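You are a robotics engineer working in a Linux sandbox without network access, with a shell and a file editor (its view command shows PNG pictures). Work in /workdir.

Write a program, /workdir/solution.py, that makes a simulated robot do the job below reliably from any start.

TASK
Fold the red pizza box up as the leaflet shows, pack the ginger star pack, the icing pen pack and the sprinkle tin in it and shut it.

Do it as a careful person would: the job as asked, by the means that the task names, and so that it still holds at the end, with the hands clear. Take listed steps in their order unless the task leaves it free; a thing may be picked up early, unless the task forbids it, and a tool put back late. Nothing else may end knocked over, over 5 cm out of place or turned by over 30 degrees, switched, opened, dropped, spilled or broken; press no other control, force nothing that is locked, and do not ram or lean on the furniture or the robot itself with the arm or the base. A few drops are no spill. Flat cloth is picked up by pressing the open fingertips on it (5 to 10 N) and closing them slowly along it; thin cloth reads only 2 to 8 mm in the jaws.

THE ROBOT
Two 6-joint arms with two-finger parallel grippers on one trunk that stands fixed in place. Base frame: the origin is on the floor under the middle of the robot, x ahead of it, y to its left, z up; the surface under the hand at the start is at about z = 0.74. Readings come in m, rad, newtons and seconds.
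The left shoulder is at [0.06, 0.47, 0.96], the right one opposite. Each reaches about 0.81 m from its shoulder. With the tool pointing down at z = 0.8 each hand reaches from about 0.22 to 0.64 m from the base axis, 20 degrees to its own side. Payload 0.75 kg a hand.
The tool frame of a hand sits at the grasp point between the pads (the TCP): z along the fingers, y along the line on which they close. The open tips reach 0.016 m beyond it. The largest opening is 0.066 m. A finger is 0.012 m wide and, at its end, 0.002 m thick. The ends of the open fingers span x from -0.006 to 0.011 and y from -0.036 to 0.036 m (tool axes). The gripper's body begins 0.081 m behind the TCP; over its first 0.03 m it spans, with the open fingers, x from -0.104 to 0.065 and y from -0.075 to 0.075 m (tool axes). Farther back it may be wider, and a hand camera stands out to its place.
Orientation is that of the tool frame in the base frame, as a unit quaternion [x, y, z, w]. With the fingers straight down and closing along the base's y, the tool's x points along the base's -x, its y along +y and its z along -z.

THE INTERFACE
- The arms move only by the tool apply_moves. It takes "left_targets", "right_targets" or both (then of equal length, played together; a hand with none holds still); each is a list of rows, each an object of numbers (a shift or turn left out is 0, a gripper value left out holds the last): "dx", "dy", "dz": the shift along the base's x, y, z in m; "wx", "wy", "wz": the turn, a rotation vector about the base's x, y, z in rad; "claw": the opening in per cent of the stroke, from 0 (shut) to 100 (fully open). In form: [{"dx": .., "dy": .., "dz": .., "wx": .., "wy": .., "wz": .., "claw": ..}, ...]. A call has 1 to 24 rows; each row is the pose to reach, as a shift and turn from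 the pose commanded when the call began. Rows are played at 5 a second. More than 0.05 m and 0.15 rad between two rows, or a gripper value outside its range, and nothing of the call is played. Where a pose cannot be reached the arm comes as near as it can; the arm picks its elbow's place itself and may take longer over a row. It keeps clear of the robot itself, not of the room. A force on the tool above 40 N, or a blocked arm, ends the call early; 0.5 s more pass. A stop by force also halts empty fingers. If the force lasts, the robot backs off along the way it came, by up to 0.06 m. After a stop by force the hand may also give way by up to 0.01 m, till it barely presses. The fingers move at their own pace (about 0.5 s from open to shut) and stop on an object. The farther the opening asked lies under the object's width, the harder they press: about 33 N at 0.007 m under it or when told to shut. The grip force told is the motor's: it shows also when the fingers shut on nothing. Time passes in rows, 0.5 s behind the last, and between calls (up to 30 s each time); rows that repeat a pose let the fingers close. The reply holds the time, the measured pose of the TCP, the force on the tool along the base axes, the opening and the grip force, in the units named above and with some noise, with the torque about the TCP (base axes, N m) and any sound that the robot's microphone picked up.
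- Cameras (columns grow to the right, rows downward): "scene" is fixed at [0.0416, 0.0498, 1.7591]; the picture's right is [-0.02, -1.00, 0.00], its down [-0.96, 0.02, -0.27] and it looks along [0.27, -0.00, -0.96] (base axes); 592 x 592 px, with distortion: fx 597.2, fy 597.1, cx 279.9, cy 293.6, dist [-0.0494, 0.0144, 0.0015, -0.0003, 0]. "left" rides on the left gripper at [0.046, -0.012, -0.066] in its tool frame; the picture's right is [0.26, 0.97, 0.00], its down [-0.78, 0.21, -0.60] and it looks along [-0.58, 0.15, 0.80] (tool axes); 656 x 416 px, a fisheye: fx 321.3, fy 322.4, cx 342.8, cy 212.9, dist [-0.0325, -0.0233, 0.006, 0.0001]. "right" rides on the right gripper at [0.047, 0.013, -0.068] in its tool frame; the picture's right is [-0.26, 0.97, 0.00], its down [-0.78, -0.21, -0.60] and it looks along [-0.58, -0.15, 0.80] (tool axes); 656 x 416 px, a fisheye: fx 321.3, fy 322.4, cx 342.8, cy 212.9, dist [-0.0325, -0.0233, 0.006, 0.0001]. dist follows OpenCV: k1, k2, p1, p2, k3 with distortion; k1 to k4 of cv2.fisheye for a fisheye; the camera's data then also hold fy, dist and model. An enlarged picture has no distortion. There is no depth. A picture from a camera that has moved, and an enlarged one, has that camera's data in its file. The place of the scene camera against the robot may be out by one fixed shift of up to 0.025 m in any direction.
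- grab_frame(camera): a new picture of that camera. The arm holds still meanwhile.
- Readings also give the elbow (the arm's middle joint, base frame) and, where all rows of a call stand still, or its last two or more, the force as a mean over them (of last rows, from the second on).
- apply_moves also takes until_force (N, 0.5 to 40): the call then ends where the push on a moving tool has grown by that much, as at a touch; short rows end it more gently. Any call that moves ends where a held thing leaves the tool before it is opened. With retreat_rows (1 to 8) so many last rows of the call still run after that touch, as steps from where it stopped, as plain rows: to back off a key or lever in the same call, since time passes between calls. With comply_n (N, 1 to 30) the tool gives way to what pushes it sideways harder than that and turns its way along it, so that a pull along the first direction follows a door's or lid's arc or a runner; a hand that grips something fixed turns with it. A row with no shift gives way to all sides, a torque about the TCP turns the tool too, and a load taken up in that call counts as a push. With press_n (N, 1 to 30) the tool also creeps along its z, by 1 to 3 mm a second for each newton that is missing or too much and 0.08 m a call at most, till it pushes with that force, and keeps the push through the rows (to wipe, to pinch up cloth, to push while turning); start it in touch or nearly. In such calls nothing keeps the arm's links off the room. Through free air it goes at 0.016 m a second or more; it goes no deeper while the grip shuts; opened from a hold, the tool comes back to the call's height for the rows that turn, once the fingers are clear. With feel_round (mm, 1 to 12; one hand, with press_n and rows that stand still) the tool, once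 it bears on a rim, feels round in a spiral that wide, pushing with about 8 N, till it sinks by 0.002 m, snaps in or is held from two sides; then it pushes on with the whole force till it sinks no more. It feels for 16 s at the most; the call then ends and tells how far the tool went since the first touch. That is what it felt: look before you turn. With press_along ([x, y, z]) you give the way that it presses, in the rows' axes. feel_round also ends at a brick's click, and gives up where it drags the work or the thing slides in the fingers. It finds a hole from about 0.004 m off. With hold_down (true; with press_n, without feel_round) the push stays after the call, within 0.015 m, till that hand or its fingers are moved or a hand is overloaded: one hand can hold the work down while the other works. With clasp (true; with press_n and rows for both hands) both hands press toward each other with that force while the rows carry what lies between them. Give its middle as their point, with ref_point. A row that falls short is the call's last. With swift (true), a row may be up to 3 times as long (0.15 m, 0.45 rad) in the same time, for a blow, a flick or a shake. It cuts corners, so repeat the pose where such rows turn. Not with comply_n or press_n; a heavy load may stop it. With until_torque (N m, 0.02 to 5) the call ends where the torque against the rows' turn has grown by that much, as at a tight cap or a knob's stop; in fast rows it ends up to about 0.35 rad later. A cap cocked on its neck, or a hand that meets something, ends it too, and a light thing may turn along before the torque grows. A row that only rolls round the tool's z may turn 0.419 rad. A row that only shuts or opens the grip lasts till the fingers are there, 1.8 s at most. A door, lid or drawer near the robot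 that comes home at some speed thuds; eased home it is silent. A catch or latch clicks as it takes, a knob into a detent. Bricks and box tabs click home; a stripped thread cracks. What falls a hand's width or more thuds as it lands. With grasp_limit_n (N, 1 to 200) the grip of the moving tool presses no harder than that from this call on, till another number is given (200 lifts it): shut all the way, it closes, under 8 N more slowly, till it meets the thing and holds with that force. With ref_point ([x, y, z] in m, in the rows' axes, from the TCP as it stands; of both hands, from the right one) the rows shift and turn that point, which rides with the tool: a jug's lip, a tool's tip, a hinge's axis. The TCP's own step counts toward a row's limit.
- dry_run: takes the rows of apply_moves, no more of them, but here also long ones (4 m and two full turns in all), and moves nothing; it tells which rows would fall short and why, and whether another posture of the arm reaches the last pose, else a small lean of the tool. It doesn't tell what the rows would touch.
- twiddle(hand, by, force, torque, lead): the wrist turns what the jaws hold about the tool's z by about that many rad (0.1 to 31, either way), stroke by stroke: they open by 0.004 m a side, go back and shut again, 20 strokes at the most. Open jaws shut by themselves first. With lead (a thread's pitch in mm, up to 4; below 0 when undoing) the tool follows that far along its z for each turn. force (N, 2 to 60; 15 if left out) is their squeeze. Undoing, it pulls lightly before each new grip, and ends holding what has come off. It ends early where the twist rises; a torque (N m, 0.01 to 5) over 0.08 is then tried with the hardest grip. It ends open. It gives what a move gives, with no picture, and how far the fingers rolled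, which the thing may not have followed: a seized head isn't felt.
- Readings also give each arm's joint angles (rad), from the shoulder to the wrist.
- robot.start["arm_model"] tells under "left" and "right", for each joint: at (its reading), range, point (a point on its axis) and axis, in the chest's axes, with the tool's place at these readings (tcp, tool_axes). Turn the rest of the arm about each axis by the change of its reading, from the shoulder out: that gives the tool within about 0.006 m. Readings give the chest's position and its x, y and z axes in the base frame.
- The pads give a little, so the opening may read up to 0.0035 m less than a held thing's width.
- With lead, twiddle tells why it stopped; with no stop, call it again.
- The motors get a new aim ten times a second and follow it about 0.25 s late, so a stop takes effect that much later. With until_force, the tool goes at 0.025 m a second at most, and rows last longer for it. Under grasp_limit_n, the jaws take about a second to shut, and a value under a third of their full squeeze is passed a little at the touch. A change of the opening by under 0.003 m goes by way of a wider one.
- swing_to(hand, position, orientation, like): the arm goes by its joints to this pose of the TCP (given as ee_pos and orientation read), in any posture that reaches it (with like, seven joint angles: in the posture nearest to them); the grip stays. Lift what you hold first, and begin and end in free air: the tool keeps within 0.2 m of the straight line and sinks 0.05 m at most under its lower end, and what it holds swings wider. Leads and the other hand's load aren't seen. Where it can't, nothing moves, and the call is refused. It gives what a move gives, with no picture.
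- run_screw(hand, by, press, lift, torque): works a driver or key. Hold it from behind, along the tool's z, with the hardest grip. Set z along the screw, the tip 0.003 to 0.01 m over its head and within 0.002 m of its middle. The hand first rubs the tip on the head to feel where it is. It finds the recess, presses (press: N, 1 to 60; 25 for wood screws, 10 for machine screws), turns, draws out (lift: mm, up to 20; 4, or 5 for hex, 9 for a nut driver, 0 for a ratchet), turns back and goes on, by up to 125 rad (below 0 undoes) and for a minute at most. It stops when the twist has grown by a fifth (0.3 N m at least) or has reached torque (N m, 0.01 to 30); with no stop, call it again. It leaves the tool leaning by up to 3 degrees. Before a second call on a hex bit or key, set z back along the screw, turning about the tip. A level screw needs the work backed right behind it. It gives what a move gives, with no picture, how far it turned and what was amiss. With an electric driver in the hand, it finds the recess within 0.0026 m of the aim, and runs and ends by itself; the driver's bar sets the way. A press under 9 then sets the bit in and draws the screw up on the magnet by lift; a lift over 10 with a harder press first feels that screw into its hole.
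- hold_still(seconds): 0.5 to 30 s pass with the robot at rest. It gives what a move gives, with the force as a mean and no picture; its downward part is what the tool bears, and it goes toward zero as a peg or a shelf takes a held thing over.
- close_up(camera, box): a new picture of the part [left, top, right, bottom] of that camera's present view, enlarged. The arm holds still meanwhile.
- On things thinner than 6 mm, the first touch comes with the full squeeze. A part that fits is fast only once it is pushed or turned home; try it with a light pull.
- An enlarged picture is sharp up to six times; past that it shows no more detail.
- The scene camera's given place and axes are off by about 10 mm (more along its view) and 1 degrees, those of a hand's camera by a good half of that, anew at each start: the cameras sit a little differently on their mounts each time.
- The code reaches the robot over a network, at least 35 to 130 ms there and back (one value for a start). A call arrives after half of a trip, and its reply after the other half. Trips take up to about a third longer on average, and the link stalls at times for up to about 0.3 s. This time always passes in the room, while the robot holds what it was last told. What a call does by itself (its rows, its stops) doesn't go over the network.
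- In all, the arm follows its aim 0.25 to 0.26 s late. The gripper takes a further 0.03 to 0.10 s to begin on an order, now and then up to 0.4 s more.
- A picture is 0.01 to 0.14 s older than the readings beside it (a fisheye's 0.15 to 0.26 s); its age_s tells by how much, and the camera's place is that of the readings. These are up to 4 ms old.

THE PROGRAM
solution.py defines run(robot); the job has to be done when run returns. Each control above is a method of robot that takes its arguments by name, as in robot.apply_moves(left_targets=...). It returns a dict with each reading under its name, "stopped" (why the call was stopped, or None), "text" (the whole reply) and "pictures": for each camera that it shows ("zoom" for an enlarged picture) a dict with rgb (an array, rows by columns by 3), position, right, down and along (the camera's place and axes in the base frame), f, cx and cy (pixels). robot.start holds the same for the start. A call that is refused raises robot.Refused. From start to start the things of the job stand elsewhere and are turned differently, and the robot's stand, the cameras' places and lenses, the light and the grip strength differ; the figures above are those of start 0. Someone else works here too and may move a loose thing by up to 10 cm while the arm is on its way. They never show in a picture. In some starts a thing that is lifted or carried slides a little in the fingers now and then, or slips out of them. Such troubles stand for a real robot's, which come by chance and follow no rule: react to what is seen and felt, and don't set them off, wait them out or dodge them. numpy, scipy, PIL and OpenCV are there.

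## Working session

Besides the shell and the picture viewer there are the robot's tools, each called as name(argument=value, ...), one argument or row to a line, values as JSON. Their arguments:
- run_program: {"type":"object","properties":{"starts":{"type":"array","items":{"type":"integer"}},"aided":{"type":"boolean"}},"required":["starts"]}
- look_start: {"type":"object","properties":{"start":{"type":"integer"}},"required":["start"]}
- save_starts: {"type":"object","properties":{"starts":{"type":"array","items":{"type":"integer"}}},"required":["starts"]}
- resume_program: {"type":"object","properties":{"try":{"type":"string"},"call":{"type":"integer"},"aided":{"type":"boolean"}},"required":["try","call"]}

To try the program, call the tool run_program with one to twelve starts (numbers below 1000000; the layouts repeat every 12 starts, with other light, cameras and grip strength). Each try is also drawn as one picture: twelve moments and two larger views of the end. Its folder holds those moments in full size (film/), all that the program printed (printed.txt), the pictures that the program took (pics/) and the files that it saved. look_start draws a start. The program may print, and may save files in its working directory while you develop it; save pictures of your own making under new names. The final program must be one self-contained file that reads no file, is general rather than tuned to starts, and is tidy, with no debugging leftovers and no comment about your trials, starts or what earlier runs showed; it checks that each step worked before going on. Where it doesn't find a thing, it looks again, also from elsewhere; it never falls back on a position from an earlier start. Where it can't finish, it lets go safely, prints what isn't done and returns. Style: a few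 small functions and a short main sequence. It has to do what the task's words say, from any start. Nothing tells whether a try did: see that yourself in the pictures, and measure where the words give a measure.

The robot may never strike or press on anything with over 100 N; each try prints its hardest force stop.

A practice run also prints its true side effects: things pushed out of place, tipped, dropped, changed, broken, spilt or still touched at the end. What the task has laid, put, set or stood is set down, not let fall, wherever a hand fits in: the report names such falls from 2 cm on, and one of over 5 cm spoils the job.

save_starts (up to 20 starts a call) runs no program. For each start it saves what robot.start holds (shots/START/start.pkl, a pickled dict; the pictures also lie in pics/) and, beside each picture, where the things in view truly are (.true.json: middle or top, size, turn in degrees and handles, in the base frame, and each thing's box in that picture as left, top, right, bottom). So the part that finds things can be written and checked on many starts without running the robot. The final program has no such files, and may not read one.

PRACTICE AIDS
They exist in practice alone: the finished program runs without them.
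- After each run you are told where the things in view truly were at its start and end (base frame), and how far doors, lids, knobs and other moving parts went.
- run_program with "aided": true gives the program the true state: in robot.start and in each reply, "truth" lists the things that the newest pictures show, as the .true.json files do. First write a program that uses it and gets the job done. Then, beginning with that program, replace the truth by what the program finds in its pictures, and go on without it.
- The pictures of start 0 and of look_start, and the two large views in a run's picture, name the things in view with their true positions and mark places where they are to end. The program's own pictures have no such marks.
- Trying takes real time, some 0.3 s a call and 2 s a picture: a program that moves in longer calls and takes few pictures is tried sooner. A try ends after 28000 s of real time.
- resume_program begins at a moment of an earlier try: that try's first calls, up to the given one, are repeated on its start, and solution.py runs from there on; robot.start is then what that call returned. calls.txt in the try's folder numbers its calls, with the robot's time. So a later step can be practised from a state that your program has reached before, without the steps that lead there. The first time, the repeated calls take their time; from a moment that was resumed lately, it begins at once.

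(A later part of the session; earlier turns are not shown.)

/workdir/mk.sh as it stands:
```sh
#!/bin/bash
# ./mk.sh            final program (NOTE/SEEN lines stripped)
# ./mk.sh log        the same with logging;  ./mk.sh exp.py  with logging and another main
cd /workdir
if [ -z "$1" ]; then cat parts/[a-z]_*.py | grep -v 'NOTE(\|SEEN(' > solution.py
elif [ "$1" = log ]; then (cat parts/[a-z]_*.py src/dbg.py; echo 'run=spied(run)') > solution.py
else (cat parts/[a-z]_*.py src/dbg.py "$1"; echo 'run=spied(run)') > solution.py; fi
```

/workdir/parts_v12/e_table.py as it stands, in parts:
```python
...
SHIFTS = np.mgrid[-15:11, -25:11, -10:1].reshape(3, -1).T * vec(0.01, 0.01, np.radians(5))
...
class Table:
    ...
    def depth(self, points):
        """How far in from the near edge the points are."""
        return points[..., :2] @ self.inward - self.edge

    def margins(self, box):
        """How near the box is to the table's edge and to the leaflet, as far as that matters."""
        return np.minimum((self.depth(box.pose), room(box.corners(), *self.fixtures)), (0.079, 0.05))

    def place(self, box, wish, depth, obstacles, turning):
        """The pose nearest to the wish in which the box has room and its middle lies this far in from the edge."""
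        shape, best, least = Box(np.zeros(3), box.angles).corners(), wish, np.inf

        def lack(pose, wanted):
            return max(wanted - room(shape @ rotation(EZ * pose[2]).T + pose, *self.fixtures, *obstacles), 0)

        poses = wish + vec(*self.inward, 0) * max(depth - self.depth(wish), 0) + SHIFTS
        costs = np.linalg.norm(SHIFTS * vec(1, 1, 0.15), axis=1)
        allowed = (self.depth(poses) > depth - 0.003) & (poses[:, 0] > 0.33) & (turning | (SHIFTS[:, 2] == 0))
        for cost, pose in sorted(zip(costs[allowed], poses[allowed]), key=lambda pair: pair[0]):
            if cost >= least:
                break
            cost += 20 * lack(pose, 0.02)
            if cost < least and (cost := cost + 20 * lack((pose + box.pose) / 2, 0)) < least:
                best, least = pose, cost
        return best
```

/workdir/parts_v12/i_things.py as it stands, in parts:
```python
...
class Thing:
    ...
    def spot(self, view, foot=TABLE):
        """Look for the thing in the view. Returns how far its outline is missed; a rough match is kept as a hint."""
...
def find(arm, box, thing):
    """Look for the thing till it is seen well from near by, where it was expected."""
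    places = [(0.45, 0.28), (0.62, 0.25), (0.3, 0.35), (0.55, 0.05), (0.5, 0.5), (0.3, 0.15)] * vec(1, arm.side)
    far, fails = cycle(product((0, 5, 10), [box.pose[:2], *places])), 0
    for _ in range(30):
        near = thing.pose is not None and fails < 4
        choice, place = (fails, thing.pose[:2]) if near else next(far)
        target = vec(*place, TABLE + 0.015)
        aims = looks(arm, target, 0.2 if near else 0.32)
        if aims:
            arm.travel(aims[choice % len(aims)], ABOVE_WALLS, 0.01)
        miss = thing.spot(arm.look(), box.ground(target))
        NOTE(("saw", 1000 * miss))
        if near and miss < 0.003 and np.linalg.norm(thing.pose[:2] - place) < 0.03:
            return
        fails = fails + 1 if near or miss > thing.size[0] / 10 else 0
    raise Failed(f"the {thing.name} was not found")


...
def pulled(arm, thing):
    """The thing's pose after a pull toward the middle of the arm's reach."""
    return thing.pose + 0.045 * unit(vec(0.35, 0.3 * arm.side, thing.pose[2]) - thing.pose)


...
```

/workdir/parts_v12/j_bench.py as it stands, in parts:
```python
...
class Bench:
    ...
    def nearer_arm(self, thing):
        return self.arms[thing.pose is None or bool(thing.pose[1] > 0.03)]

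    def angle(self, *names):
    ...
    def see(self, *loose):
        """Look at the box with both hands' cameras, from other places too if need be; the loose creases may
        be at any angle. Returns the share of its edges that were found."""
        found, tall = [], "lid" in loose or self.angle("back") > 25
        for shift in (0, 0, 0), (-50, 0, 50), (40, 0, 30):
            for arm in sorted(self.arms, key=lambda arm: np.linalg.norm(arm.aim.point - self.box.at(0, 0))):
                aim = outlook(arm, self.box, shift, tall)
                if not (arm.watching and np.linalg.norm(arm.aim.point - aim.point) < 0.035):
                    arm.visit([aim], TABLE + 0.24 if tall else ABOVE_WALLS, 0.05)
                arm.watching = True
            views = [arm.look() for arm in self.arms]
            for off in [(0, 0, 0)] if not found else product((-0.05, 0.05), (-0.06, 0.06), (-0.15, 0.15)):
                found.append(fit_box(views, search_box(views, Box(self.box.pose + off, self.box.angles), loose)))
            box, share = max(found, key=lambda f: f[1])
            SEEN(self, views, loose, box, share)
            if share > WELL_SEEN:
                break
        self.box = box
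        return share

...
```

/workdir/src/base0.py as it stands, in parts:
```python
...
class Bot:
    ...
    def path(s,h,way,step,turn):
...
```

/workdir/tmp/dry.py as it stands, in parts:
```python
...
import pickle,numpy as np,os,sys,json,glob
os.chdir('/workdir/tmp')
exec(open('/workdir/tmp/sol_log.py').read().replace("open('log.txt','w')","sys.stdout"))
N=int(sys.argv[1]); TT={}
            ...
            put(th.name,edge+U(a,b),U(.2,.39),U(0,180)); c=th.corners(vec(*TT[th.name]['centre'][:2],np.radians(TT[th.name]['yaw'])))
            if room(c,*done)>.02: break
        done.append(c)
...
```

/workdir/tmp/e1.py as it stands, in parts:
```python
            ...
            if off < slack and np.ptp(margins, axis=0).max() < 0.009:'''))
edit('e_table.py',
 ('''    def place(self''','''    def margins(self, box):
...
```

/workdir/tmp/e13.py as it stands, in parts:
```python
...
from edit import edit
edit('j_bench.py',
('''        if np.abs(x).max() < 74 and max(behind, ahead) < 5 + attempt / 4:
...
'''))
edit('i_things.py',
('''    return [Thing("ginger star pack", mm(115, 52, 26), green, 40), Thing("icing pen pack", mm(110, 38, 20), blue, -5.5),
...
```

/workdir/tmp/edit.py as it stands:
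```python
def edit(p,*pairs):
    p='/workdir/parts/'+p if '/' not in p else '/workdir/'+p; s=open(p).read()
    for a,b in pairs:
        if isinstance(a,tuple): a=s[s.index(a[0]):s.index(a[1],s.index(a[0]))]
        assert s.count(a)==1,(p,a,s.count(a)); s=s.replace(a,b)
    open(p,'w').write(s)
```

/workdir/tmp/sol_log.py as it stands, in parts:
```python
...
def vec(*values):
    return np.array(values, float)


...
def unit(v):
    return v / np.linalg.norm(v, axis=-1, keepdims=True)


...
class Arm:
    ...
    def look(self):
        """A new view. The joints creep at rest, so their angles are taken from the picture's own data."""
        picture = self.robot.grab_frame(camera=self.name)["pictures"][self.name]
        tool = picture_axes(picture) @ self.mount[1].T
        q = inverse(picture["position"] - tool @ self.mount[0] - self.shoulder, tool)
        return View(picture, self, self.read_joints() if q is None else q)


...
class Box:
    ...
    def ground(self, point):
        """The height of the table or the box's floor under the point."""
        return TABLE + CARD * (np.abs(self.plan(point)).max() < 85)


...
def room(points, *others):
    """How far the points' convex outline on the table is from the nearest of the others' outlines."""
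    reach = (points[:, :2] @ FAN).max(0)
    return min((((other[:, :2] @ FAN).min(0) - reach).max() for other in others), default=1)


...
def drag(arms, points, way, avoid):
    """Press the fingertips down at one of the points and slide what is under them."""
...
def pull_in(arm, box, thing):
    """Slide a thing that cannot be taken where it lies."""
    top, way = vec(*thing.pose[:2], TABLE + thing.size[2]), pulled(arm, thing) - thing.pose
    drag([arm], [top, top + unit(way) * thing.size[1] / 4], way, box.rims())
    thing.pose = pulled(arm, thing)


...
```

```bash
cd /workdir; mkdir -p tmp/dr; for phi in 44 -44 0 22 -22; do for s in 1 2 3 4 5 6; do echo "$s $phi"; done; done | xargs -P 4 -L1 sh -c 'timeout 200 python3 tmp/dry.py 0 $0 $1 > tmp/dr/$1_$0.txt 2>&1'; for f in tmp/dr/*.txt; do echo "$(grep -a LAYOUT $f | cut -c1-140) :: $(grep -a 'Stopped\|The box is\|Error' $f | cut -c1-130) near=$(grep -ao NEAR $f | wc -l)"; done
```

```text
LAYOUT ['1', '-22'] edge 0.24 foot 0.65 (0.42 -0.10 176) (0.73 0.23 52) (0.54 0.20 120) (0.46 0.26 2) :: The box is folded, packed and shut. near=20
LAYOUT ['2', '-22'] edge 0.21 foot 0.65 (0.46 -0.13 142) (0.68 0.07 -12) (0.48 0.24 79) (0.39 0.23 98) :: The box is folded, packed and shut. near=20
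LAYOUT ['3', '-22'] edge 0.19 foot 0.61 (0.42 -0.17 161) (0.65 0.13 7) (0.50 0.12 48) (0.43 0.21 84) :: The box is folded, packed and shut. near=20
LAYOUT ['4', '-22'] edge 0.28 foot 0.73 (0.54 -0.15 141) (0.75 0.18 9) (0.57 0.18 120) (0.58 0.28 98) :: The box is folded, packed and shut. near=20
LAYOUT ['5', '-22'] edge 0.27 foot 0.70 (0.47 -0.16 149) (0.72 0.13 -14) (0.54 0.33 95) (0.47 0.24 153) :: The box is folded, packed and shut. near=20
LAYOUT ['6', '-22'] edge 0.24 foot 0.65 (0.46 -0.08 153) (0.73 0.15 37) (0.61 0.22 -13) (0.46 0.30 56) :: The box is folded, packed and shut. near=20
LAYOUT ['1', '-44'] edge 0.24 foot 0.65 (0.36 -0.25 154) (0.76 -0.06 30) (0.58 -0.02 98) (0.52 0.07 -20) :: Stopped, because the hands cannot get there. Not done: packing, shutting the lid. near=24
LAYOUT ['2', '-44'] edge 0.21 foot 0.65 (0.38 -0.29 120) (0.66 -0.19 -34) (0.54 0.04 57) (0.45 0.07 76) :: The box is folded, packed and shut. near=24
LAYOUT ['3', '-44'] edge 0.19 foot 0.61 (0.32 -0.32 139) (0.65 -0.12 -15) (0.51 -0.08 26) (0.48 0.04 62) :: Stopped, because the ear stays at 0 degrees. Not done: the ears, the front wall, the lid's wings and flap, packing, shutting the l near=6
LAYOUT ['4', '-44'] edge 0.28 foot 0.73 (0.45 -0.34 119) (0.76 -0.11 -13) (0.59 -0.05 98) (0.64 0.04 76) :: Stopped, because the hands cannot get there. Not done: packing, shutting the lid. near=5
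LAYOUT ['5', '-44'] edge 0.27 foot 0.70 (0.38 -0.32 127) (0.72 -0.14 -36) (0.62 0.10 73) (0.52 0.05 131) :: Stopped, because the hands cannot get there. Not done: packing, shutting the lid. near=28
LAYOUT ['6', '-44'] edge 0.24 foot 0.65 (0.39 -0.25 131) (0.73 -0.13 15) (0.65 -0.02 -35) (0.53 0.10 34) :: The box is folded, packed and shut. near=20
LAYOUT ['1', '0'] edge 0.24 foot 0.72 (0.53 0.00 152) (0.58 0.28 149) (0.41 0.30 5) (0.30 0.28 37) :: The box is folded, packed and shut. near=20
LAYOUT ['2', '0'] edge 0.21 foot 0.63 (0.38 -0.08 205) (0.59 0.34 34) (0.32 0.25 118) (0.41 0.33 70) :: The box is folded, packed and shut. near=20
LAYOUT ['3', '0'] edge 0.19 foot 0.60 (0.36 -0.03 204) (0.51 0.28 86) (0.32 0.34 20) (0.28 0.20 175) :: The box is folded, packed and shut. near=20
LAYOUT ['4', '0'] edge 0.28 foot 0.77 (0.49 -0.08 218) (0.66 0.27 144) (0.41 0.37 98) (0.47 0.38 32) :: The box is folded, packed and shut. near=20
LAYOUT ['5', '0'] edge 0.27 foot 0.68 (0.53 -0.06 181) (0.57 0.27 74) (0.37 0.21 180) (0.46 0.37 152) :: The box is folded, packed and shut. near=28
LAYOUT ['6', '0'] edge 0.24 foot 0.68 (0.42 -0.05 170) (0.67 0.32 121) (0.39 0.33 22) (0.29 0.36 2) :: The box is folded, packed and shut. near=20
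LAYOUT ['1', '22'] edge 0.24 foot 0.65 (0.51 -0.12 220) (0.51 0.33 96) (0.39 0.18 164) (0.28 0.16 46) :: The box is folded, packed and shut. near=28
LAYOUT ['2', '22'] edge 0.21 foot 0.65 (0.50 0.01 186) (0.53 0.31 32) (0.26 0.30 123) (0.20 0.23 142) :: The box is folded, packed and shut. near=28
LAYOUT ['3', '22'] edge 0.19 foot 0.61 (0.50 -0.03 205) (0.45 0.35 51) (0.36 0.24 92) (0.24 0.25 128) :: The box is folded, packed and shut. near=28
LAYOUT ['4', '22'] edge 0.28 foot 0.73 (0.59 0.02 185) (0.52 0.40 53) (0.39 0.27 164) (0.32 0.35 142) :: Stopped, because the side stays at 0 degrees. Not done: the sides, the ears, the front wall, the lid's wings and flap, packing, sh near=0
LAYOUT ['5', '22'] edge 0.27 foot 0.70 (0.58 -0.10 193) (0.55 0.28 30) (0.28 0.30 139) (0.30 0.19 197) :: Stopped, because the side stays at 0 degrees. Not done: the sides, the ears, the front wall, the lid's wings and flap, packing, sh near=0
LAYOUT ['6', '22'] edge 0.24 foot 0.65 (0.48 0.04 197) (0.51 0.40 81) (0.37 0.36 31) (0.21 0.31 100) :: The box is folded, packed and shut. near=28
LAYOUT ['1', '44'] edge 0.24 foot 0.65 (0.52 0.08 242) (0.35 0.49 118) (0.29 0.31 186) (0.20 0.26 68) :: Stopped, because the ear stays at 0 degrees. Not done: the ears, the front wall, the lid's wings and flap, packing, shutting the l near=4
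LAYOUT ['2', '44'] edge 0.21 foot 0.65 (0.46 0.20 208) (0.37 0.49 54) (0.13 0.38 145) (0.10 0.29 164) :: Stopped, because the ear stays at 0 degrees. Not done: the ears, the front wall, the lid's wings and flap, packing, shutting the l near=5
LAYOUT ['3', '44'] edge 0.19 foot 0.61 (0.48 0.16 227) (0.29 0.49 73) (0.24 0.35 114) (0.13 0.32 150) :: Stopped, because the hands cannot get there. Not done: packing, shutting the lid. near=25
LAYOUT ['4', '44'] edge 0.28 foot 0.73 (0.54 0.24 207) (0.33 0.56 75) (0.26 0.40 186) (0.17 0.45 164) :: Stopped, because the ear stays at 0 degrees. Not done: the ears, the front wall, the lid's wings and flap, packing, shutting the l near=0
LAYOUT ['5', '44'] edge 0.27 foot 0.70 (0.57 0.13 215) (0.40 0.47 52) (0.15 0.38 161) (0.20 0.28 219) :: Stopped, because the ear stays at 0 degrees. Not done: the ears, the front wall, the lid's wings and flap, packing, shutting the l near=4
LAYOUT ['6', '44'] edge 0.24 foot 0.65 (0.43 0.21 219) (0.32 0.56 103) (0.21 0.48 53) (0.08 0.37 122) :: Stopped, because the ear stays at 0 degrees. Not done: the ears, the front wall, the lid's wings and flap, packing, shutting the l near=4
```

```bash
cd /workdir; for f in -44_1 -44_3 -44_4 -44_5 44_3; do echo "== $f"; tail -14 tmp/dr/$f.txt | cut -c1-260; done; echo; echo == 44_2; cut -c1-200 tmp/dr/44_2.txt | grep -av '^     ' | tail -30
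```

```text
== -44_1
raise_flap flap c0 w52 G15, l0 w46 G19, => #38 t1681 q0.90 426 15 0 flap=40
raise_flap flap o0 w20 G0, => #39 t1707 q0.90 426 15 0 flap=83

pack ginger star pack => #40 t1707 q0.90 426 15 0 
 [goal 0.395 -0.125 -0.0873]carry_box => #41 t1729 q0.90 395 -125 -5 
 [saw 1] [lies 297 422 40 148]
pull_in [c -0.5]
EXC Failed('the hands cannot get there')

EXC Failed('the hands cannot get there')
Stopped, because the hands cannot get there. Not done: packing, shutting the lid.

END t1752 real16    
675 calls 1752.3000000000002
== -44_3
 => #13 t660 q0.90 335 -295 -40 ear--=0
turn_ear ear-- [c -0.5]
EXC Failed('the hands cannot get there')
 => #14 t660 q0.90 335 -295 -40 ear--=0
turn_ear ear-- [c -0.5]
EXC Failed('the hands cannot get there')
 => #15 t660 q0.90 335 -295 -40 ear--=0
turn_ear ear-- [c -0.5]
EXC Failed('the hands cannot get there')
 => #16 t660 q0.90 335 -295 -40 ear--=0
Stopped, because the ear stays at 0 degrees. Not done: the ears, the front wall, the lid's wings and flap, packing, shutting the lid.

END t675 real22    
275 calls 674.8999999999996
== -44_4
raise_flap flap c0 w52 G15, l0 w46 G19, => #39 t1655 q0.90 457 -15 0 flap=40
raise_flap flap o0 w20 G0, => #40 t1682 q0.90 457 -15 0 flap=83

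pack ginger star pack => #41 t1682 q0.90 457 -15 0 
 [goal 0.405 -0.125 0]carry_box => #42 t1705 q0.90 405 -125 0 
 [saw 1] [lies 296 420 -27 49]
pull_in [c -0.5]
EXC Failed('the hands cannot get there')

EXC Failed('the hands cannot get there')
Stopped, because the hands cannot get there. Not done: packing, shutting the lid.

END t1728 real16    
668 calls 1728.0000000000016
== -44_5
     set  | r [ 0  6 17] e[0 0 0] w50 G0 F[0 0 0]   => #48 t1835 q0.90 405 -125 0 
 [saw 1] [lies -57 57 13 64]
pack icing pen pack => #49 t1865 q0.90 405 -125 0 
 [goal 0.447 -0.0752 -0.0873]carry_box => #50 t1899 q0.90 447 -75 -5 
 [saw 1] [lies 128 187 137 252]
pull_in [c 0.7] => #51 t1933 q0.90 447 -75 -5 
 [saw 1] [lies 89 148 160 275]
pull_in => #52 t1960 q0.90 447 -75 -5 
 [saw 1] [lies 50 110 183 298] [c -0.5]
EXC Failed('the hands cannot get there')
Stopped, because the hands cannot get there. Not done: packing, shutting the lid.

END t1983 real21    
792 calls 1982.8
== 44_3
 [saw 1] [lies -55 55 -46 -7]
nudge
     set  | l [  0 -36  11] e[0 0 0] w50 G0 F[0 0 1]   => #46 t1935 q0.90 400 60 0 
 [saw 1] [lies -55 55 -26 11]
pack sprinkle tin => #47 t1950 q0.90 400 60 0 
 [saw 1] [lies -297 -251 242 288]
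pull_in [c -0.5]
EXC Failed('the hands cannot get there')

EXC Failed('the hands cannot get there')
Stopped, because the hands cannot get there. Not done: packing, shutting the lid.

END t1988 real17    
763 calls 1988.2999999999988

== 44_2
 [goal 0.39 0.14 0.483]drag_box <NEAR 11> => #1 t153 q0.90 390 140 28 
raise_flap side- c0 w64 G19, l0 w61 G21, => #2 t198 q0.90 390 140 28 side-=20
raise_flap side- c0 w60 G15, l0 w54 G19, => #3 t244 q0.90 390 140 28 side-=40
raise_flap side- o0 w15 G0, => #4 t289 q0.90 390 140 28 side-=83
 [goal 0.412 0.14 0]carry_box => #5 t330 q0.90 412 140 0 
raise_flap side+ c0 w64 G19, l0 w61 G21, => #6 t364 q0.90 412 140 0 side+=20
raise_flap side+ c0 w60 G15, l0 w54 G19, => #7 t399 q0.90 412 140 0 side+=40
raise_flap side+ o0 w15 G0, => #8 t431 q0.90 412 140 0 side+=83
 [goal 0.46 -0.0717 0]carry_box => #9 t475 q0.90 460 -72 0 
press_side side- <NEAR 9> <NEAR 9>
press_side side+ [c 0.6]
 [goal 0.398 -0.0367 0]carry_box => #12 t605 q0.90 398 -37 0 
turn_ear ear+-
turn_ear ear--
turn_ear ear++ [c 0.6] [c -0.5]
EXC Failed('the hands cannot get there')
 => #15 t732 q0.90 398 -37 0 ear++=0
turn_ear ear++ [c 0.6] [c -0.5]
EXC Failed('the hands cannot get there')
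 => #16 t732 q0.90 398 -37 0 ear++=0
turn_ear ear++ [c 0.6] [c -0.5]
EXC Failed('the hands cannot get there')
 => #17 t732 q0.90 398 -37 0 ear++=0
turn_ear ear++ [c 0.6] [c -0.5]
EXC Failed('the hands cannot get there')
 => #18 t732 q0.90 398 -37 0 ear++=0
Stopped, because the ear stays at 0 degrees. Not done: the ears, the front wall, the lid's wings and flap, packing, shutting the lid.

END t749 real7    
292 calls 749.0000000000002
```

```bash
cd /workdir; cut -c1-200 tmp/dr/-44_3.txt | head -50; cat parts/e_calibrate.py | sed -n 1,120p
```

```text
LAYOUT ['3', '-44'] edge 0.19 foot 0.61 (0.32 -0.32 139) (0.65 -0.12 -15) (0.51 -0.08 26) (0.48 0.04 62)
began 17:04:36
 => #0 t118 q0.90 324 -318 -41 
raise_flap side- c0 w64 G19, l0 w61 G21, => #1 t164 q0.90 324 -318 -41 side-=20
raise_flap side- c0 w60 G15, l0 w54 G19, => #2 t209 q0.90 324 -318 -41 side-=40
raise_flap side- o0 w15 G0, => #3 t254 q0.90 324 -318 -41 side-=83
raise_flap side+ c0 w64 G19, l0 w61 G21, => #4 t285 q0.90 324 -318 -41 side+=20
raise_flap side+ c0 w60 G15, l0 w54 G19, => #5 t315 q0.90 324 -318 -41 side+=40
raise_flap side+ o0 w15 G0, => #6 t344 q0.90 324 -318 -41 side+=83
 [goal 0.335 -0.3 -0.698]carry_box => #7 t361 q0.90 335 -300 -40 
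 [saw 1] [c -0.5] [saw 1] <NEAR -13> <NEAR -13> [saw 1]
transfer <NEAR -14> <NEAR -9> <NEAR 6>
     gripped  | l [-109  350   12] e[0 0 0] w46 G20 F[0 0 1]  
     carried  | l [-79 435  47] e[0 0 0] w46 G20 F[0 0 1]  
     set  | l [-79 435  12] e[0 0 0] w46 G20 F[0 0 1]   [saw 1] [saw 1] [c -0.5] [saw 1] [saw 1] [c -0.5] [saw 1] [goal 0.335 -0.295 -0.611]carry_box => #8 t439 q0.90 335 -295 -35 
press_side side- [c -0.1] <NEAR 7>
     insist 9  | r [-45  25  27] e[0 0 0] w0 G0 F[0 0 0]
     swept  | r [-45  25  27] e[0 0 0] w0 G0 F[0 0 0] => #9 t506 q0.90 335 -295 -35 side-=88
 [goal 0.335 -0.295 -0.698]carry_box => #10 t523 q0.90 335 -295 -40 
press_side side+ [c -0.3]
     insist 9  | r [45 25 27] e[0 0 0] w0 G0 F[0 0 0]
     swept  | r [45 25 27] e[0 0 0] w0 G0 F[0 0 0] => #11 t588 q0.90 335 -295 -40 side+=88
turn_ear ear+- [c 0.1] [c -0.3]
     swept  | r [ 76 -44  21] e[0 0 0] w15 G0 F[0 0 0] => #12 t660 q0.90 335 -295 -40 ear+-=88
turn_ear ear-- [c -0.5]
EXC Failed('the hands cannot get there')
 => #13 t660 q0.90 335 -295 -40 ear--=0
turn_ear ear-- [c -0.5]
EXC Failed('the hands cannot get there')
 => #14 t660 q0.90 335 -295 -40 ear--=0
turn_ear ear-- [c -0.5]
EXC Failed('the hands cannot get there')
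 => #15 t660 q0.90 335 -295 -40 ear--=0
turn_ear ear-- [c -0.5]
EXC Failed('the hands cannot get there')
 => #16 t660 q0.90 335 -295 -40 ear--=0
Stopped, because the ear stays at 0 degrees. Not done: the ears, the front wall, the lid's wings and flap, packing, shutting the lid.

END t675 real22    
275 calls 674.8999999999996


# ---------------------------------------------------------------- finding the blank and calibrating the arms

ERROR_SPREAD = np.r_[[0.02] * 3, [0.04] * 3, [0.006] * 3, [0.012] * 3, [0.006] * 3, [0.008] * 3]
CELL = 0.004
GROUND = np.stack(np.broadcast_arrays(np.arange(0.05, 0.9, CELL)[:, None], np.arange(-0.9, 0.7, CELL), TABLE), -1)


def finger_outline(s):
    """Points, tangents and outward directions of the outline of an open finger's end, in tool axes."""
    lines = [((8.5, 34.5, 16), (13.8, 44.8, -9), (1, 1, 0)), ((8.5, 33, 16), (-1.1, 32.9, 15.7), (0, -1, 1)),
             ((-1.1, 32.9, 15.7), (-13.3, 36, -19.3), (-1, 0, 0))]
    rows = [(a + (b - a) * t, unit(b - a), out) for a, b, out in np.array(lines) * vec(1, s, 1) / 1000
            for t in np.linspace(0.15, 0.9, 10)]
    return np.array(rows).transpose(1, 0, 2)


def mounted(arm, error):
    return arm.mount[0] + error[12:15], rotation(error[15:]) @ arm.mount[1]


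def find_fingers(arm, views):
    """Mask the fingers, which stay dark in all views, and return the misfit of their outline as a function."""
    view, value = views[0], np.max([v.rgb.max(-1) for v in views], 0).astype(np.float32)
    dark = -np.log(cv2.GaussianBlur(value, (0, 0), 0.7) + 40)
    free = (value > 0.5 * np.percentile(value, 70)).astype(np.uint8)
    arm.mask = cv2.erode(free, np.ones((9, 9)), borderValue=0).astype(np.float32)
    shifts, found, normals = np.mgrid[-60:61:2, -60:61:2].reshape(2, -1).T[:, None], [], []
    for s in (1, -1):
        pixels, out, _ = view.normals(*finger_outline(s), mounted(arm, np.zeros(18)))
        steps = sample(dark, pixels - 3 * out + shifts) - sample(dark, pixels + 3 * out + shifts)
        found.append(find_steps(dark, pixels + shifts[np.clip(steps, -0.3, 0.3).mean(1).argmax()], out, 8)[0])
        normals.append(out)
    points = np.vstack([finger_outline(s)[0] for s in (1, -1)])
    return lambda error: ((view.project(points, mounted(arm, error)) - np.vstack(found)) * np.vstack(normals)).sum(1)


def locate_blank(views):
    """Match the flat blank's shape to the red on the table."""
    evidence = np.zeros(GROUND.shape[:2], np.float32)
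    for view in views:
        pixels = view.project(GROUND)
        evidence += view.sees(pixels) * np.where(sample(view.redness, pixels) > 0.15, 1, -1)
    evidence, best = np.pad(np.sign(evidence), 100), (0, None)
    for yaw in np.radians(np.arange(-180, 180, 3)):
        shape = np.zeros((201, 201), np.uint8)
        for panel in PANELS.values():
            corners = (panel.corners @ rotation(EZ * yaw).T)[:, 1::-1] / CELL + 100
            cv2.fillPoly(shape, [np.round(corners).astype(np.int32)], 1)
        pattern = 2.0 * shape - cv2.dilate(shape, np.ones((13, 13)))
        score = cv2.matchTemplate(evidence, pattern.astype(np.float32), cv2.TM_CCORR) / np.abs(pattern).sum()
        if score.max() > best[0]:
            best = score.max(), Box(vec(*GROUND[np.unravel_index(score.argmax(), score.shape)][:2], yaw))
    return best[1] if best[0] > 0.5 else None


def fit_arm(arm, views, box, reaches, box_spread):
    """Find the arm's errors and the flat blank's place that explain all views. Returns the median miss in pixels."""
    fingers, first = find_fingers(arm, views), box.pose.copy()

    def misses(x):
        frames = Box(x[18:]).frames()
        return np.concatenate([e.misses(frames, arm.camera(e.view.q, x[:18])) for e in edges] + [fingers(x[:18])] * 3)

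    for reach in reaches:
        edges, noise = [Edges(view, box, reach) for view in views], max(reach / 4, 1)
        x = fit(misses, np.r_[arm.error, box.pose], np.r_[np.zeros(18), first],
                np.r_[ERROR_SPREAD, box_spread * vec(1, 1, 3)], noise)
        arm.error, box.pose = x[:18], x[18:]
    return np.median(np.abs(misses(x)))


def glance(arm, target, heading, lean, distance):
    """The aim from which the camera sees the target. The heading of its gaze (degrees) and the tool's lean
    (outward, sideways) count from the line between shoulder and target."""
    out = unit((target - arm.shoulder) * vec(1, 1, 0))
    tool = axes(lean[0] * out + lean[1] * np.cross(EZ, out) - EZ, turn(EZ, 90 + heading) @ out)
    return Aim(target + tool @ (TIP - arm.mount[0] - distance * GAZE), tool)


def outlook(arm, box, shift=(0, 0, 0), tall=False):
    """The aim from which an arm watches the whole box; from higher up if its lid may be standing."""
    middle, eye = vec(*box.pose[:2], TABLE + 0.05 * tall), mm(0, 230, 330) if arm.side > 0 else mm(-60, -250, 280)
    eye = middle + eye + mm(*shift) + tall * (mm(-60, -30, 80) if arm.side < 0 else mm(0, 0, 20))
    eye[1] = np.clip(eye[1], -0.47, 0.47)
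    return arm.gaze(eye, middle + mm(45 + 5 * arm.side, -50 + 10 * arm.side, 0), -arm.side * EX)


def survey(arm):
    """Look over the table from high up until the blank is found."""
    views = []
    for y, lean in ((0.12, 0.4), (0.28, 0.1), (0.42, -0.2)):
        arm.travel(Aim(vec(0.3, y * arm.side, 1.06), axes(vec(-0.2, -lean * arm.side, -1), EY)), 0, 0.01)
        views.append(arm.look())
        find_fingers(arm, views)
        box = len(views) > 1 and locate_blank(views)
        if box:
            return box, views
    raise Failed("the flat box was not found")


def calibrate(arm, box, views, box_spread):
    """Look at the flat blank in many postures and fit the arm's errors to it. True if they explain the views."""
    fit_arm(arm, views, box, (40, 25, 12, 6), 4 * box_spread)
    for y, heading, (out, aside), distance in CALIBRATION_LOOKS:
        target = box.at(0, y if arm.side < 0 else 30 - 0.7 * y)
        aims = (glance(arm, target, -heading * arm.side, (out + 0.2 * more, aside * arm.side), distance + 0.03 * more)
                for more in range(6))
        if arm.visit(aims, TABLE + 0.08, 0.01):
            views.append(arm.look())
    if arm.visit([outlook(arm, box)], TABLE + 0.08, 0.01):
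        views.append(arm.look())
    return fit_arm(arm, views, box, (25, 12, 6, 3, 3), box_spread) < 0.8


CALIBRATION_LOOKS = [(-160, 0, (0, 0), 0.32), (-160, 60, (0.2, 0.4), 0.28), (-120, 100, (0, -0.2), 0.3),
                     (-60, 60, (0.4, 0), 0.28), (60, 50, (0.3, 0), 0.3), (60, 0, (0.6, -0.4), 0.3),
                     (0, -50, (0.5, 0.4), 0.3), (-100, -90, (0.2, 0), 0.28), (-160, -40, (0, -0.4), 0.26),
                     (-100, 20, (0, 0), 0.24)]
```

```bash
cd /workdir; cat > tmp/e14.py <<'EOF'
import sys; sys.path.insert(0,'/workdir/tmp')
from edit import edit
edit('i_things.py',
('''    """The thing's pose after a pull toward the middle of the arm's reach."""
    return thing.pose + 0.045 * unit(vec(0.35, 0.3 * arm.side, thing.pose[2]) - thing.pose)
''','''    """The thing's pose after a pull toward the middle of the arm's reach that keeps it off the table's edge."""
    pose = thing.pose + 0.045 * unit(vec(0.35, 0.3 * arm.side, thing.pose[2]) - thing.pose)
    return arm.table.moved_in(pose, 0.05)
'''),
('''        miss = thing.spot(arm.look(), box.ground(target))
''','''        arm.watching = True
        miss = thing.spot(arm.look(), box.ground(target))
'''))
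edit('e_table.py',
('''    def margins(self, box):
''','''    def moved_in(self, pose, depth):
        """The nearest pose that lies at least this far in from the near edge."""
        return pose + vec(*self.inward, 0) * max(depth - self.depth(pose), 0)

    def margins(self, box):
'''),
('''        poses = wish + vec(*self.inward, 0) * max(depth - self.depth(wish), 0) + SHIFTS
''','''        poses = self.moved_in(wish, depth) + SHIFTS
'''))
edit('j_bench.py',
('''        return self.arms[thing.pose is None or bool(thing.pose[1] > 0.03)]
''','''        """The arm on the thing's side; for a thing not seen yet, the left unless the table is turned away from it."""
        return self.arms[bool(self.table.inward[1] > -0.5 if thing.pose is None else thing.pose[1] > 0.03)]
'''))
EOF
python3 tmp/e14.py; awk 'length>120' parts/*.py; ./mk.sh log; cp solution.py tmp/sol_log.py; cp tmp/final_v12.py solution.py
mkdir -p tmp/dr2; for phi in -44 0 -22; do for s in 1 2 3 4 5 6; do echo "$s $phi"; done; done | xargs -P 2 -L1 sh -c 'timeout 200 python3 tmp/dry.py 0 $0 $1 > tmp/dr2/$1_$0.txt 2>&1'; for f in tmp/dr2/*.txt; do echo "$(grep -a LAYOUT $f | cut -c1-120) :: $(grep -a 'Stopped\|The box is\|Error' $f | cut -c1-70) near=$(grep -ao 'NEAR -[0-9]*' $f | wc -l) was $(grep -ao 'NEAR -[0-9]*' tmp/dr/$(basename -- $f) | wc -l) $(tail -1 $f) / $(tail -1 tmp/dr/$(basename -- $f))"; done
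```

```text
LAYOUT ['1', '-22'] edge 0.24 foot 0.65 (0.42 -0.10 176) (0.73 0.23 52) (0.54 0.20 120) (0.46 0.26 2) :: The box is folded, packed and shut. near=0 was 0 891 calls 2315.6999999999994 / 891 calls 2315.6999999999994
LAYOUT ['2', '-22'] edge 0.21 foot 0.65 (0.46 -0.13 142) (0.68 0.07 -12) (0.48 0.24 79) (0.39 0.23 98) :: The box is folded, packed and shut. near=0 was 0 912 calls 2378.2000000000007 / 912 calls 2378.2000000000007
LAYOUT ['3', '-22'] edge 0.19 foot 0.61 (0.42 -0.17 161) (0.65 0.13 7) (0.50 0.12 48) (0.43 0.21 84) :: The box is folded, packed and shut. near=0 was 0 917 calls 2368.500000000001 / 917 calls 2368.500000000001
LAYOUT ['4', '-22'] edge 0.28 foot 0.73 (0.54 -0.15 141) (0.75 0.18 9) (0.57 0.18 120) (0.58 0.28 98) :: The box is folded, packed and shut. near=0 was 0 916 calls 2391.4000000000005 / 916 calls 2391.4000000000005
LAYOUT ['5', '-22'] edge 0.27 foot 0.70 (0.47 -0.16 149) (0.72 0.13 -14) (0.54 0.33 95) (0.47 0.24 153) :: The box is folded, packed and shut. near=0 was 0 918 calls 2398.6 / 918 calls 2398.6
LAYOUT ['6', '-22'] edge 0.24 foot 0.65 (0.46 -0.08 153) (0.73 0.15 37) (0.61 0.22 -13) (0.46 0.30 56) :: The box is folded, packed and shut. near=0 was 0 927 calls 2413.7000000000007 / 927 calls 2413.7000000000007
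LAYOUT ['1', '-44'] edge 0.24 foot 0.65 (0.36 -0.25 154) (0.76 -0.06 30) (0.58 -0.02 98) (0.52 0.07 -20) :: Stopped, because the hands cannot get there. Not done: packing, shutti near=0 was 0 675 calls 1752.3000000000002 / 675 calls 1752.3000000000002
LAYOUT ['2', '-44'] edge 0.21 foot 0.65 (0.38 -0.29 120) (0.66 -0.19 -34) (0.54 0.04 57) (0.45 0.07 76) :: The box is folded, packed and shut. near=0 was 0 984 calls 2500.2000000000025 / 984 calls 2500.2000000000025
LAYOUT ['3', '-44'] edge 0.19 foot 0.61 (0.32 -0.32 139) (0.65 -0.12 -15) (0.51 -0.08 26) (0.48 0.04 62) :: Stopped, because the ear stays at 0 degrees. Not done: the ears, the f near=0 was 4 279 calls 688.2999999999997 / 275 calls 674.8999999999996
LAYOUT ['4', '-44'] edge 0.28 foot 0.73 (0.45 -0.34 119) (0.76 -0.11 -13) (0.59 -0.05 98) (0.64 0.04 76) :: Stopped, because the hands cannot get there. Not done: packing, shutti near=0 was 0 668 calls 1728.0000000000016 / 668 calls 1728.0000000000016
LAYOUT ['5', '-44'] edge 0.27 foot 0.70 (0.38 -0.32 127) (0.72 -0.14 -36) (0.62 0.10 73) (0.52 0.05 131) :: Stopped, because the hands cannot get there. Not done: packing, shutti near=0 was 0 895 calls 2246.3000000000015 / 792 calls 1982.8
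LAYOUT ['6', '-44'] edge 0.24 foot 0.65 (0.39 -0.25 131) (0.73 -0.13 15) (0.65 -0.02 -35) (0.53 0.10 34) :: The box is folded, packed and shut. near=0 was 0 988 calls 2540.8000000000034 / 988 calls 2540.8000000000034
LAYOUT ['1', '0'] edge 0.24 foot 0.72 (0.53 0.00 152) (0.58 0.28 149) (0.41 0.30 5) (0.30 0.28 37) :: The box is folded, packed and shut. near=0 was 0 891 calls 2334.7 / 891 calls 2334.7
LAYOUT ['2', '0'] edge 0.21 foot 0.63 (0.38 -0.08 205) (0.59 0.34 34) (0.32 0.25 118) (0.41 0.33 70) :: The box is folded, packed and shut. near=0 was 0 859 calls 2242.6999999999985 / 859 calls 2242.6999999999985
LAYOUT ['3', '0'] edge 0.19 foot 0.60 (0.36 -0.03 204) (0.51 0.28 86) (0.32 0.34 20) (0.28 0.20 175) :: The box is folded, packed and shut. near=0 was 0 862 calls 2252.3999999999987 / 862 calls 2252.3999999999987
LAYOUT ['4', '0'] edge 0.28 foot 0.77 (0.49 -0.08 218) (0.66 0.27 144) (0.41 0.37 98) (0.47 0.38 32) :: The box is folded, packed and shut. near=0 was 0 861 calls 2249.4999999999986 / 861 calls 2249.4999999999986
LAYOUT ['5', '0'] edge 0.27 foot 0.68 (0.53 -0.06 181) (0.57 0.27 74) (0.37 0.21 180) (0.46 0.37 152) :: The box is folded, packed and shut. near=0 was 0 851 calls 2210.499999999998 / 851 calls 2210.499999999998
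LAYOUT ['6', '0'] edge 0.24 foot 0.68 (0.42 -0.05 170) (0.67 0.32 121) (0.39 0.33 22) (0.29 0.36 2) :: The box is folded, packed and shut. near=0 was 0 884 calls 2317.6 / 884 calls 2317.6
```

```bash
cd /workdir; python3 - <<'EOF'
s=open('tmp/dry.py').read()
s=s.replace("if room(c,*done)>.02: break","if room(c,*done)>.02 and min(np.linalg.norm(c.mean(0)[:2]-(.06,y)) for y in(.47,-.47))<.7: break")
s=s.replace("open('/workdir/tmp/sol_log.py')","open(os.environ.get('SOL','/workdir/tmp/sol_log.py'))")
open('tmp/dry.py','w').write(s)
s=open('tmp/sol_log.py').read()
a='''        return self.arms[bool(self.table.inward[1] > -0.5 if thing.pose is None else thing.pose[1] > 0.03)]
'''
assert a in s
s=s.replace(a,'''        return self.arms[bool(self.table.inward[1] > -0.5 and (thing.pose is None or thing.pose[1] > 0.03))]
''')
a='''    drag([arm], [top,'''
assert a in s
s=s.replace(a,'''    drag([arm, arm.other], [top,''')
open('tmp/sol_b.py','w').write(s)
EOF
cat > tmp/many.sh <<'EOF'
#!/bin/bash
# tmp/many.sh SOL DIR PHI seeds...
cd /workdir; export SOL=/workdir/$1; D=tmp/$2; mkdir -p $D; phi=$3; shift 3
for s in "$@"; do echo "$s $phi $D"; done | xargs -P 2 -L1 sh -c 'timeout 200 python3 tmp/dry.py 0 $0 $1 > $2/$1_$0.txt 2>&1'
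for s in "$@"; do f=$D/${phi}_$s.txt; echo "$(grep -a LAYOUT $f | cut -c8-120) :: $(grep -a 'Stopped\|The box is\|Error' $f | cut -c1-66) near=$(grep -ao 'NEAR -[0-9]*' $f | wc -l) pulls=$(grep -ac pull_in $f)"; done
EOF
chmod +x tmp/many.sh; tmp/many.sh tmp/sol_log.py drA -44 $(seq 1 16); echo; tmp/many.sh tmp/sol_b.py drB -44 $(seq 1 16) | sed 's/edge.*:://'
```

```text
['1', '-44'] edge 0.24 foot 0.65 (0.36 -0.25 154) (0.67 -0.18 92) (0.58 -0.02 98) (0.52 0.07 -20) :: The box is folded, packed and shut. near=0 pulls=4
['2', '-44'] edge 0.21 foot 0.65 (0.38 -0.29 120) (0.66 -0.19 -34) (0.54 0.04 57) (0.45 0.07 76) :: The box is folded, packed and shut. near=0 pulls=3
['3', '-44'] edge 0.19 foot 0.61 (0.32 -0.32 139) (0.65 -0.12 -15) (0.51 -0.08 26) (0.48 0.04 62) :: Stopped, because the ear stays at 0 degrees. Not done: the ears, t near=0 pulls=0
['4', '-44'] edge 0.28 foot 0.73 (0.45 -0.34 119) (0.70 -0.20 81) (0.55 -0.07 -4) (0.61 0.04 6) :: The box is folded, packed and shut. near=0 pulls=4
['5', '-44'] edge 0.27 foot 0.67 (0.38 -0.32 127) (0.65 -0.18 124) (0.60 0.08 22) (0.60 -0.04 125) :: Stopped, because the hands cannot get there. Not done: packing, sh near=0 pulls=3
['6', '-44'] edge 0.24 foot 0.63 (0.39 -0.25 131) (0.67 -0.25 132) (0.58 0.06 34) (0.52 0.12 -19) :: Stopped, because the hands cannot get there. Not done: packing, sh near=0 pulls=3
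['7', '-44'] edge 0.25 foot 0.67 (0.41 -0.31 125) (0.70 -0.23 104) (0.54 -0.01 36) (0.48 0.03 66) :: The box is folded, packed and shut. near=0 pulls=3
['8', '-44'] edge 0.22 foot 0.62 (0.40 -0.21 148) (0.69 -0.19 128) (0.57 0.04 91) (0.51 0.13 39) :: The box is folded, packed and shut. near=0 pulls=3
['9', '-44'] edge 0.27 foot 0.70 (0.41 -0.31 147) (0.67 -0.14 43) (0.52 -0.02 65) (0.44 -0.00 129) :: Stopped, because the ear stays at 0 degrees. Not done: the ears, t near=0 pulls=0
['10', '-44'] edge 0.28 foot 0.72 (0.42 -0.35 122) (0.70 -0.25 119) (0.65 -0.11 14) (0.53 0.03 16) :: The box is folded, packed and shut. near=0 pulls=4
['11', '-44'] edge 0.20 foot 0.62 (0.33 -0.29 117) (0.66 -0.21 -21) (0.57 0.04 6) (0.50 0.14 77) :: The box is folded, packed and shut. near=0 pulls=2
['12', '-44'] edge 0.21 foot 0.63 (0.34 -0.23 123) (0.66 -0.15 2) (0.56 0.03 40) (0.54 0.14 75) :: The box is folded, packed and shut. near=0 pulls=3
['13', '-44'] edge 0.27 foot 0.70 (0.41 -0.34 126) (0.67 -0.15 55) (0.59 0.07 14) (0.58 0.14 75) :: Stopped, because the hands cannot get there. Not done: packing, sh near=2 pulls=2
['14', '-44'] edge 0.27 foot 0.72 (0.41 -0.32 150) (0.65 -0.18 103) (0.56 -0.02 61) (0.46 0.02 13) :: The box is folded, packed and shut. near=0 pulls=2
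['15', '-44'] edge 0.25 foot 0.66 (0.40 -0.26 118) (0.66 -0.13 20) (0.53 -0.00 -8) (0.60 0.10 -28) :: The box is folded, packed and shut. near=0 pulls=2
['16', '-44'] edge 0.24 foot 0.65 (0.35 -0.25 130) (0.68 -0.21 80) (0.52 0.01 6) (0.50 0.10 70) :: The box is folded, packed and shut. near=0 pulls=2

['1', '-44']  The box is folded, packed and shut. near=0 pulls=5
['2', '-44']  The box is folded, packed and shut. near=0 pulls=2
['3', '-44']  Stopped, because the ear stays at 0 degrees. Not done: the ears, t near=0 pulls=0
['4', '-44']  The box is folded, packed and shut. near=0 pulls=4
['5', '-44']  The box is folded, packed and shut. near=0 pulls=6
['6', '-44']  Stopped, because the ear stays at 0 degrees. Not done: the ears, t near=23 pulls=4
['7', '-44']  The box is folded, packed and shut. near=0 pulls=3
['8', '-44']  The box is folded, packed and shut. near=9 pulls=6
['9', '-44']  Stopped, because the ear stays at 0 degrees. Not done: the ears, t near=0 pulls=0
['10', '-44']  The box is folded, packed and shut. near=9 pulls=4
['11', '-44']  Stopped, because the ear stays at 0 degrees. Not done: the ears, t near=20 pulls=4
['12', '-44']  The box is folded, packed and shut. near=0 pulls=5
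['13', '-44']  Stopped, because the ear stays at 0 degrees. Not done: the ears, t near=8 pulls=3
['14', '-44']  The box is folded, packed and shut. near=0 pulls=2
['15', '-44']  The box is folded, packed and shut. near=0 pulls=5
['16', '-44']  Stopped, because the ear stays at 0 degrees. Not done: the ears, t near=17 pulls=2
```

```bash
cd /workdir; for s in 5 6 13; do echo "== $s"; grep -av '^     ' tmp/drA/-44_$s.txt | tail -19 | head -13 | cut -c1-200; done; echo == 9; grep -av '^     ' tmp/drA/-44_9.txt | sed -n 9,20p | cut -c1-250; grep -a 'NEAR -' tmp/drA/-44_13.txt | cut -c1-200
```

```text
== 5
pack icing pen pack => #46 t1839 q0.90 405 -125 0 
 [goal 0.437 -0.0152 0]carry_box => #47 t1873 q0.90 437 -15 0 
 [saw 1] [lies 110 226 56 133]
pull_in [c 0.6] => #48 t1907 q0.90 437 -15 0 
 [goal 0.447 -0.0252 -0.175]carry_box => #49 t1927 q0.90 447 -25 -10 
 [saw 1] [lies 42 155 108 199] [c -0.4]
transfer
 [goal 0.457 0.00481 0]carry_box => #51 t1980 q0.90 457 5 0 
 [saw 1] [lies -72 43 -84 -28] [c -0.2]
transfer
 [saw 1] [lies -55 55 -46 -8]
nudge [c -0.5]
EXC Failed('the hands cannot get there')
== 6
 [saw 1] [lies 188 307 -175 -59] [c 0.3]
transfer
 [saw 1] [lies -58 58 -7 46]
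nudge
 [saw 1] [lies -58 58 13 65]
pack icing pen pack => #47 t1946 q0.90 385 -115 -5 
 [goal 0.388 -0.0267 0]carry_box => #48 t1981 q0.90 388 -27 0 
 [saw 1] [lies 103 216 73 166]
pull_in => #49 t2013 q0.90 388 -27 0 
 [goal 0.428 -0.0267 -0.0873]carry_box => #50 t2036 q0.90 428 -27 -5 
 [saw 1] [lies 24 133 107 206] [c -0.4]
transfer
 [goal 0.438 0.0233 0]carry_box => #52 t2092 q0.90 438 23 0 
== 13
 [goal 0.405 -0.125 0]carry_box => #42 t1751 q0.90 405 -125 0 
 [saw 1] [lies 214 323 -84 40]
pull_in [c 0.4] => #43 t1774 q0.90 405 -125 0 
 [saw 1] [lies 174 282 -103 21] [c 0.3]
transfer
 [saw 1] [lies -57 57 -7 46]
nudge
 [saw 1] [lies -57 57 13 64]
pack icing pen pack => #46 t1864 q0.90 405 -125 0 
 [goal 0.431 -0.0293 0]carry_box => #47 t1898 q0.90 431 -29 0 
 [saw 1] [lies 104 220 65 128]
pull_in [c 0.7] => #48 t1932 q0.90 431 -29 0 
 [goal 0.461 -0.0393 -0.0873]carry_box => #49 t1952 q0.90 461 -39 -5 
== 9
raise_flap side+ c0 w64 G19, l0 w61 G21, => #6 t347 q0.90 342 -240 -10 side+=20
raise_flap side+ c0 w60 G15, l0 w54 G19, => #7 t379 q0.90 342 -240 -10 side+=40
raise_flap side+ o0 w15 G0, => #8 t412 q0.90 342 -240 -10 side+=83
 [goal 0.335 -0.28 -0.262]carry_box => #9 t431 q0.90 335 -280 -15 
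 [saw 1] [c 0.5]
transfer
press_side side- <NEAR 14>
press_side side+
 [goal 0.342 -0.227 -0.349]carry_box => #13 t670 q0.90 342 -227 -20 
turn_ear ear+-
turn_ear ear-- [c -0.5]
EXC Failed('the hands cannot get there')
 [goal 0.41 -0.16 -0.934]drag_box <NEAR -4> <NEAR -7> => #1 t144 q0.90 410 -160 -54 
```

```bash
cd /workdir; sed -n 10,26p tmp/drA/-44_9.txt | cut -c1-300; echo; grep -a 'goal\|saw' runs/058_start92/log.txt | head -14 | cut -c1-220
```

```text
raise_flap side+ c0 w60 G15, l0 w54 G19, => #7 t379 q0.90 342 -240 -10 side+=40
raise_flap side+ o0 w15 G0, => #8 t412 q0.90 342 -240 -10 side+=83
 [goal 0.335 -0.28 -0.262]carry_box => #9 t431 q0.90 335 -280 -15 
 [saw 1] [c 0.5]
transfer
     gripped  | r [113 302   6] e[0 0 0] w38 G20 F[0 0 0]  
     carried  | r [265  88  41] e[0 0 0] w38 G20 F[0 0 0]  
     set  | r [265  88   6] e[0 0 0] w38 G20 F[0 0 0]   [saw 1] [saw 1] [c -0.5] [saw 1] [saw 1] [c -0.5] [saw 1] [saw 1] [c -0.5] [saw 1] [goal 0.355 -0.235 -0.262]carry_box => #10 t519 q0.90 355 -235 -15 
press_side side- <NEAR 14>
     insist 9  | r [-45  25  27] e[0 0 0] w0 G0 F[0 0 0]
     swept  | r [-45  25  27] e[0 0 0] w0 G0 F[0 0 0] => #11 t585 q0.90 355 -235 -15 side-=88
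press_side side+
     insist 9  | r [45 25 27] e[0 0 0] w0 G0 F[0 0 0]
     swept  | r [45 25 27] e[0 0 0] w0 G0 F[0 0 0] => #12 t650 q0.90 355 -235 -15 side+=88
 [goal 0.342 -0.227 -0.349]carry_box => #13 t670 q0.90 342 -227 -20 
turn_ear ear+-
     swept  | r [ 76 -44  21] e[0 0 0] w15 G0 F[0 0 0] => #14 t730 q0.90 342 -227 -20 ear+-=88

 [goal 0.366 -0.33 -0.868]drag_box => #1 t171 q0.78 369 -328 -49  | T  | err  
 [goal 0.366 -0.33 -0.871]drag_box => #3 t238 q0.76 365 -329 -50  | T  | err  ear-+=4
 [goal 0.366 -0.33 -0.868]drag_box => #5 t310 q0.76 367 -329 -49  | T  | err  ear--=4
 [goal 0.386 -0.32 -0.865]drag_box => #7 t377 q0.75 387 -316 -49  | T  | err  
 [goal 0.385 -0.32 -0.854]drag_box => #9 t444 q0.77 385 -318 -49  | T  | err  
 [goal 0.396 -0.31 -0.859]drag_box => #11 t508 q0.79 395 -310 -49  | T  | err  
 [goal 0.331 -0.301 -0.524]carry_box <LEAFLET [ 1. -2.] t601> => #13 t610 q0.85 334 -304 -30  | T  | err  
 [goal 0.332 -0.3 -0.524]carry_box => #15 t714 q0.71 333 -299 -30  | T  | err  ear-+=7
 [goal 0.332 -0.3 -0.524]carry_box => #18 t831 q0.79 332 -301 -31  | T  | err  ear-+=7
 [goal 0.332 -0.3 -0.524]carry_box => #21 t954 q0.79 331 -301 -31  | T  | err  ear-+=7
 [goal 0.332 -0.3 -0.524]carry_box => #23 t1035 q0.77 335 -300 -30  | T ear--=3 | err  ear-+=7
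 [goal 0.332 -0.3 -0.524]carry_box => #25 t1111 q0.76 332 -300 -31  | T  | err  ear-+=7
 [goal 0.335 -0.31 -0.524]carry_box => #27 t1178 q0.78 336 -309 -29  | T  | err  ear-+=7
 #28 err(-1 -0 1) [saw 1.06] [c 0.7]
```

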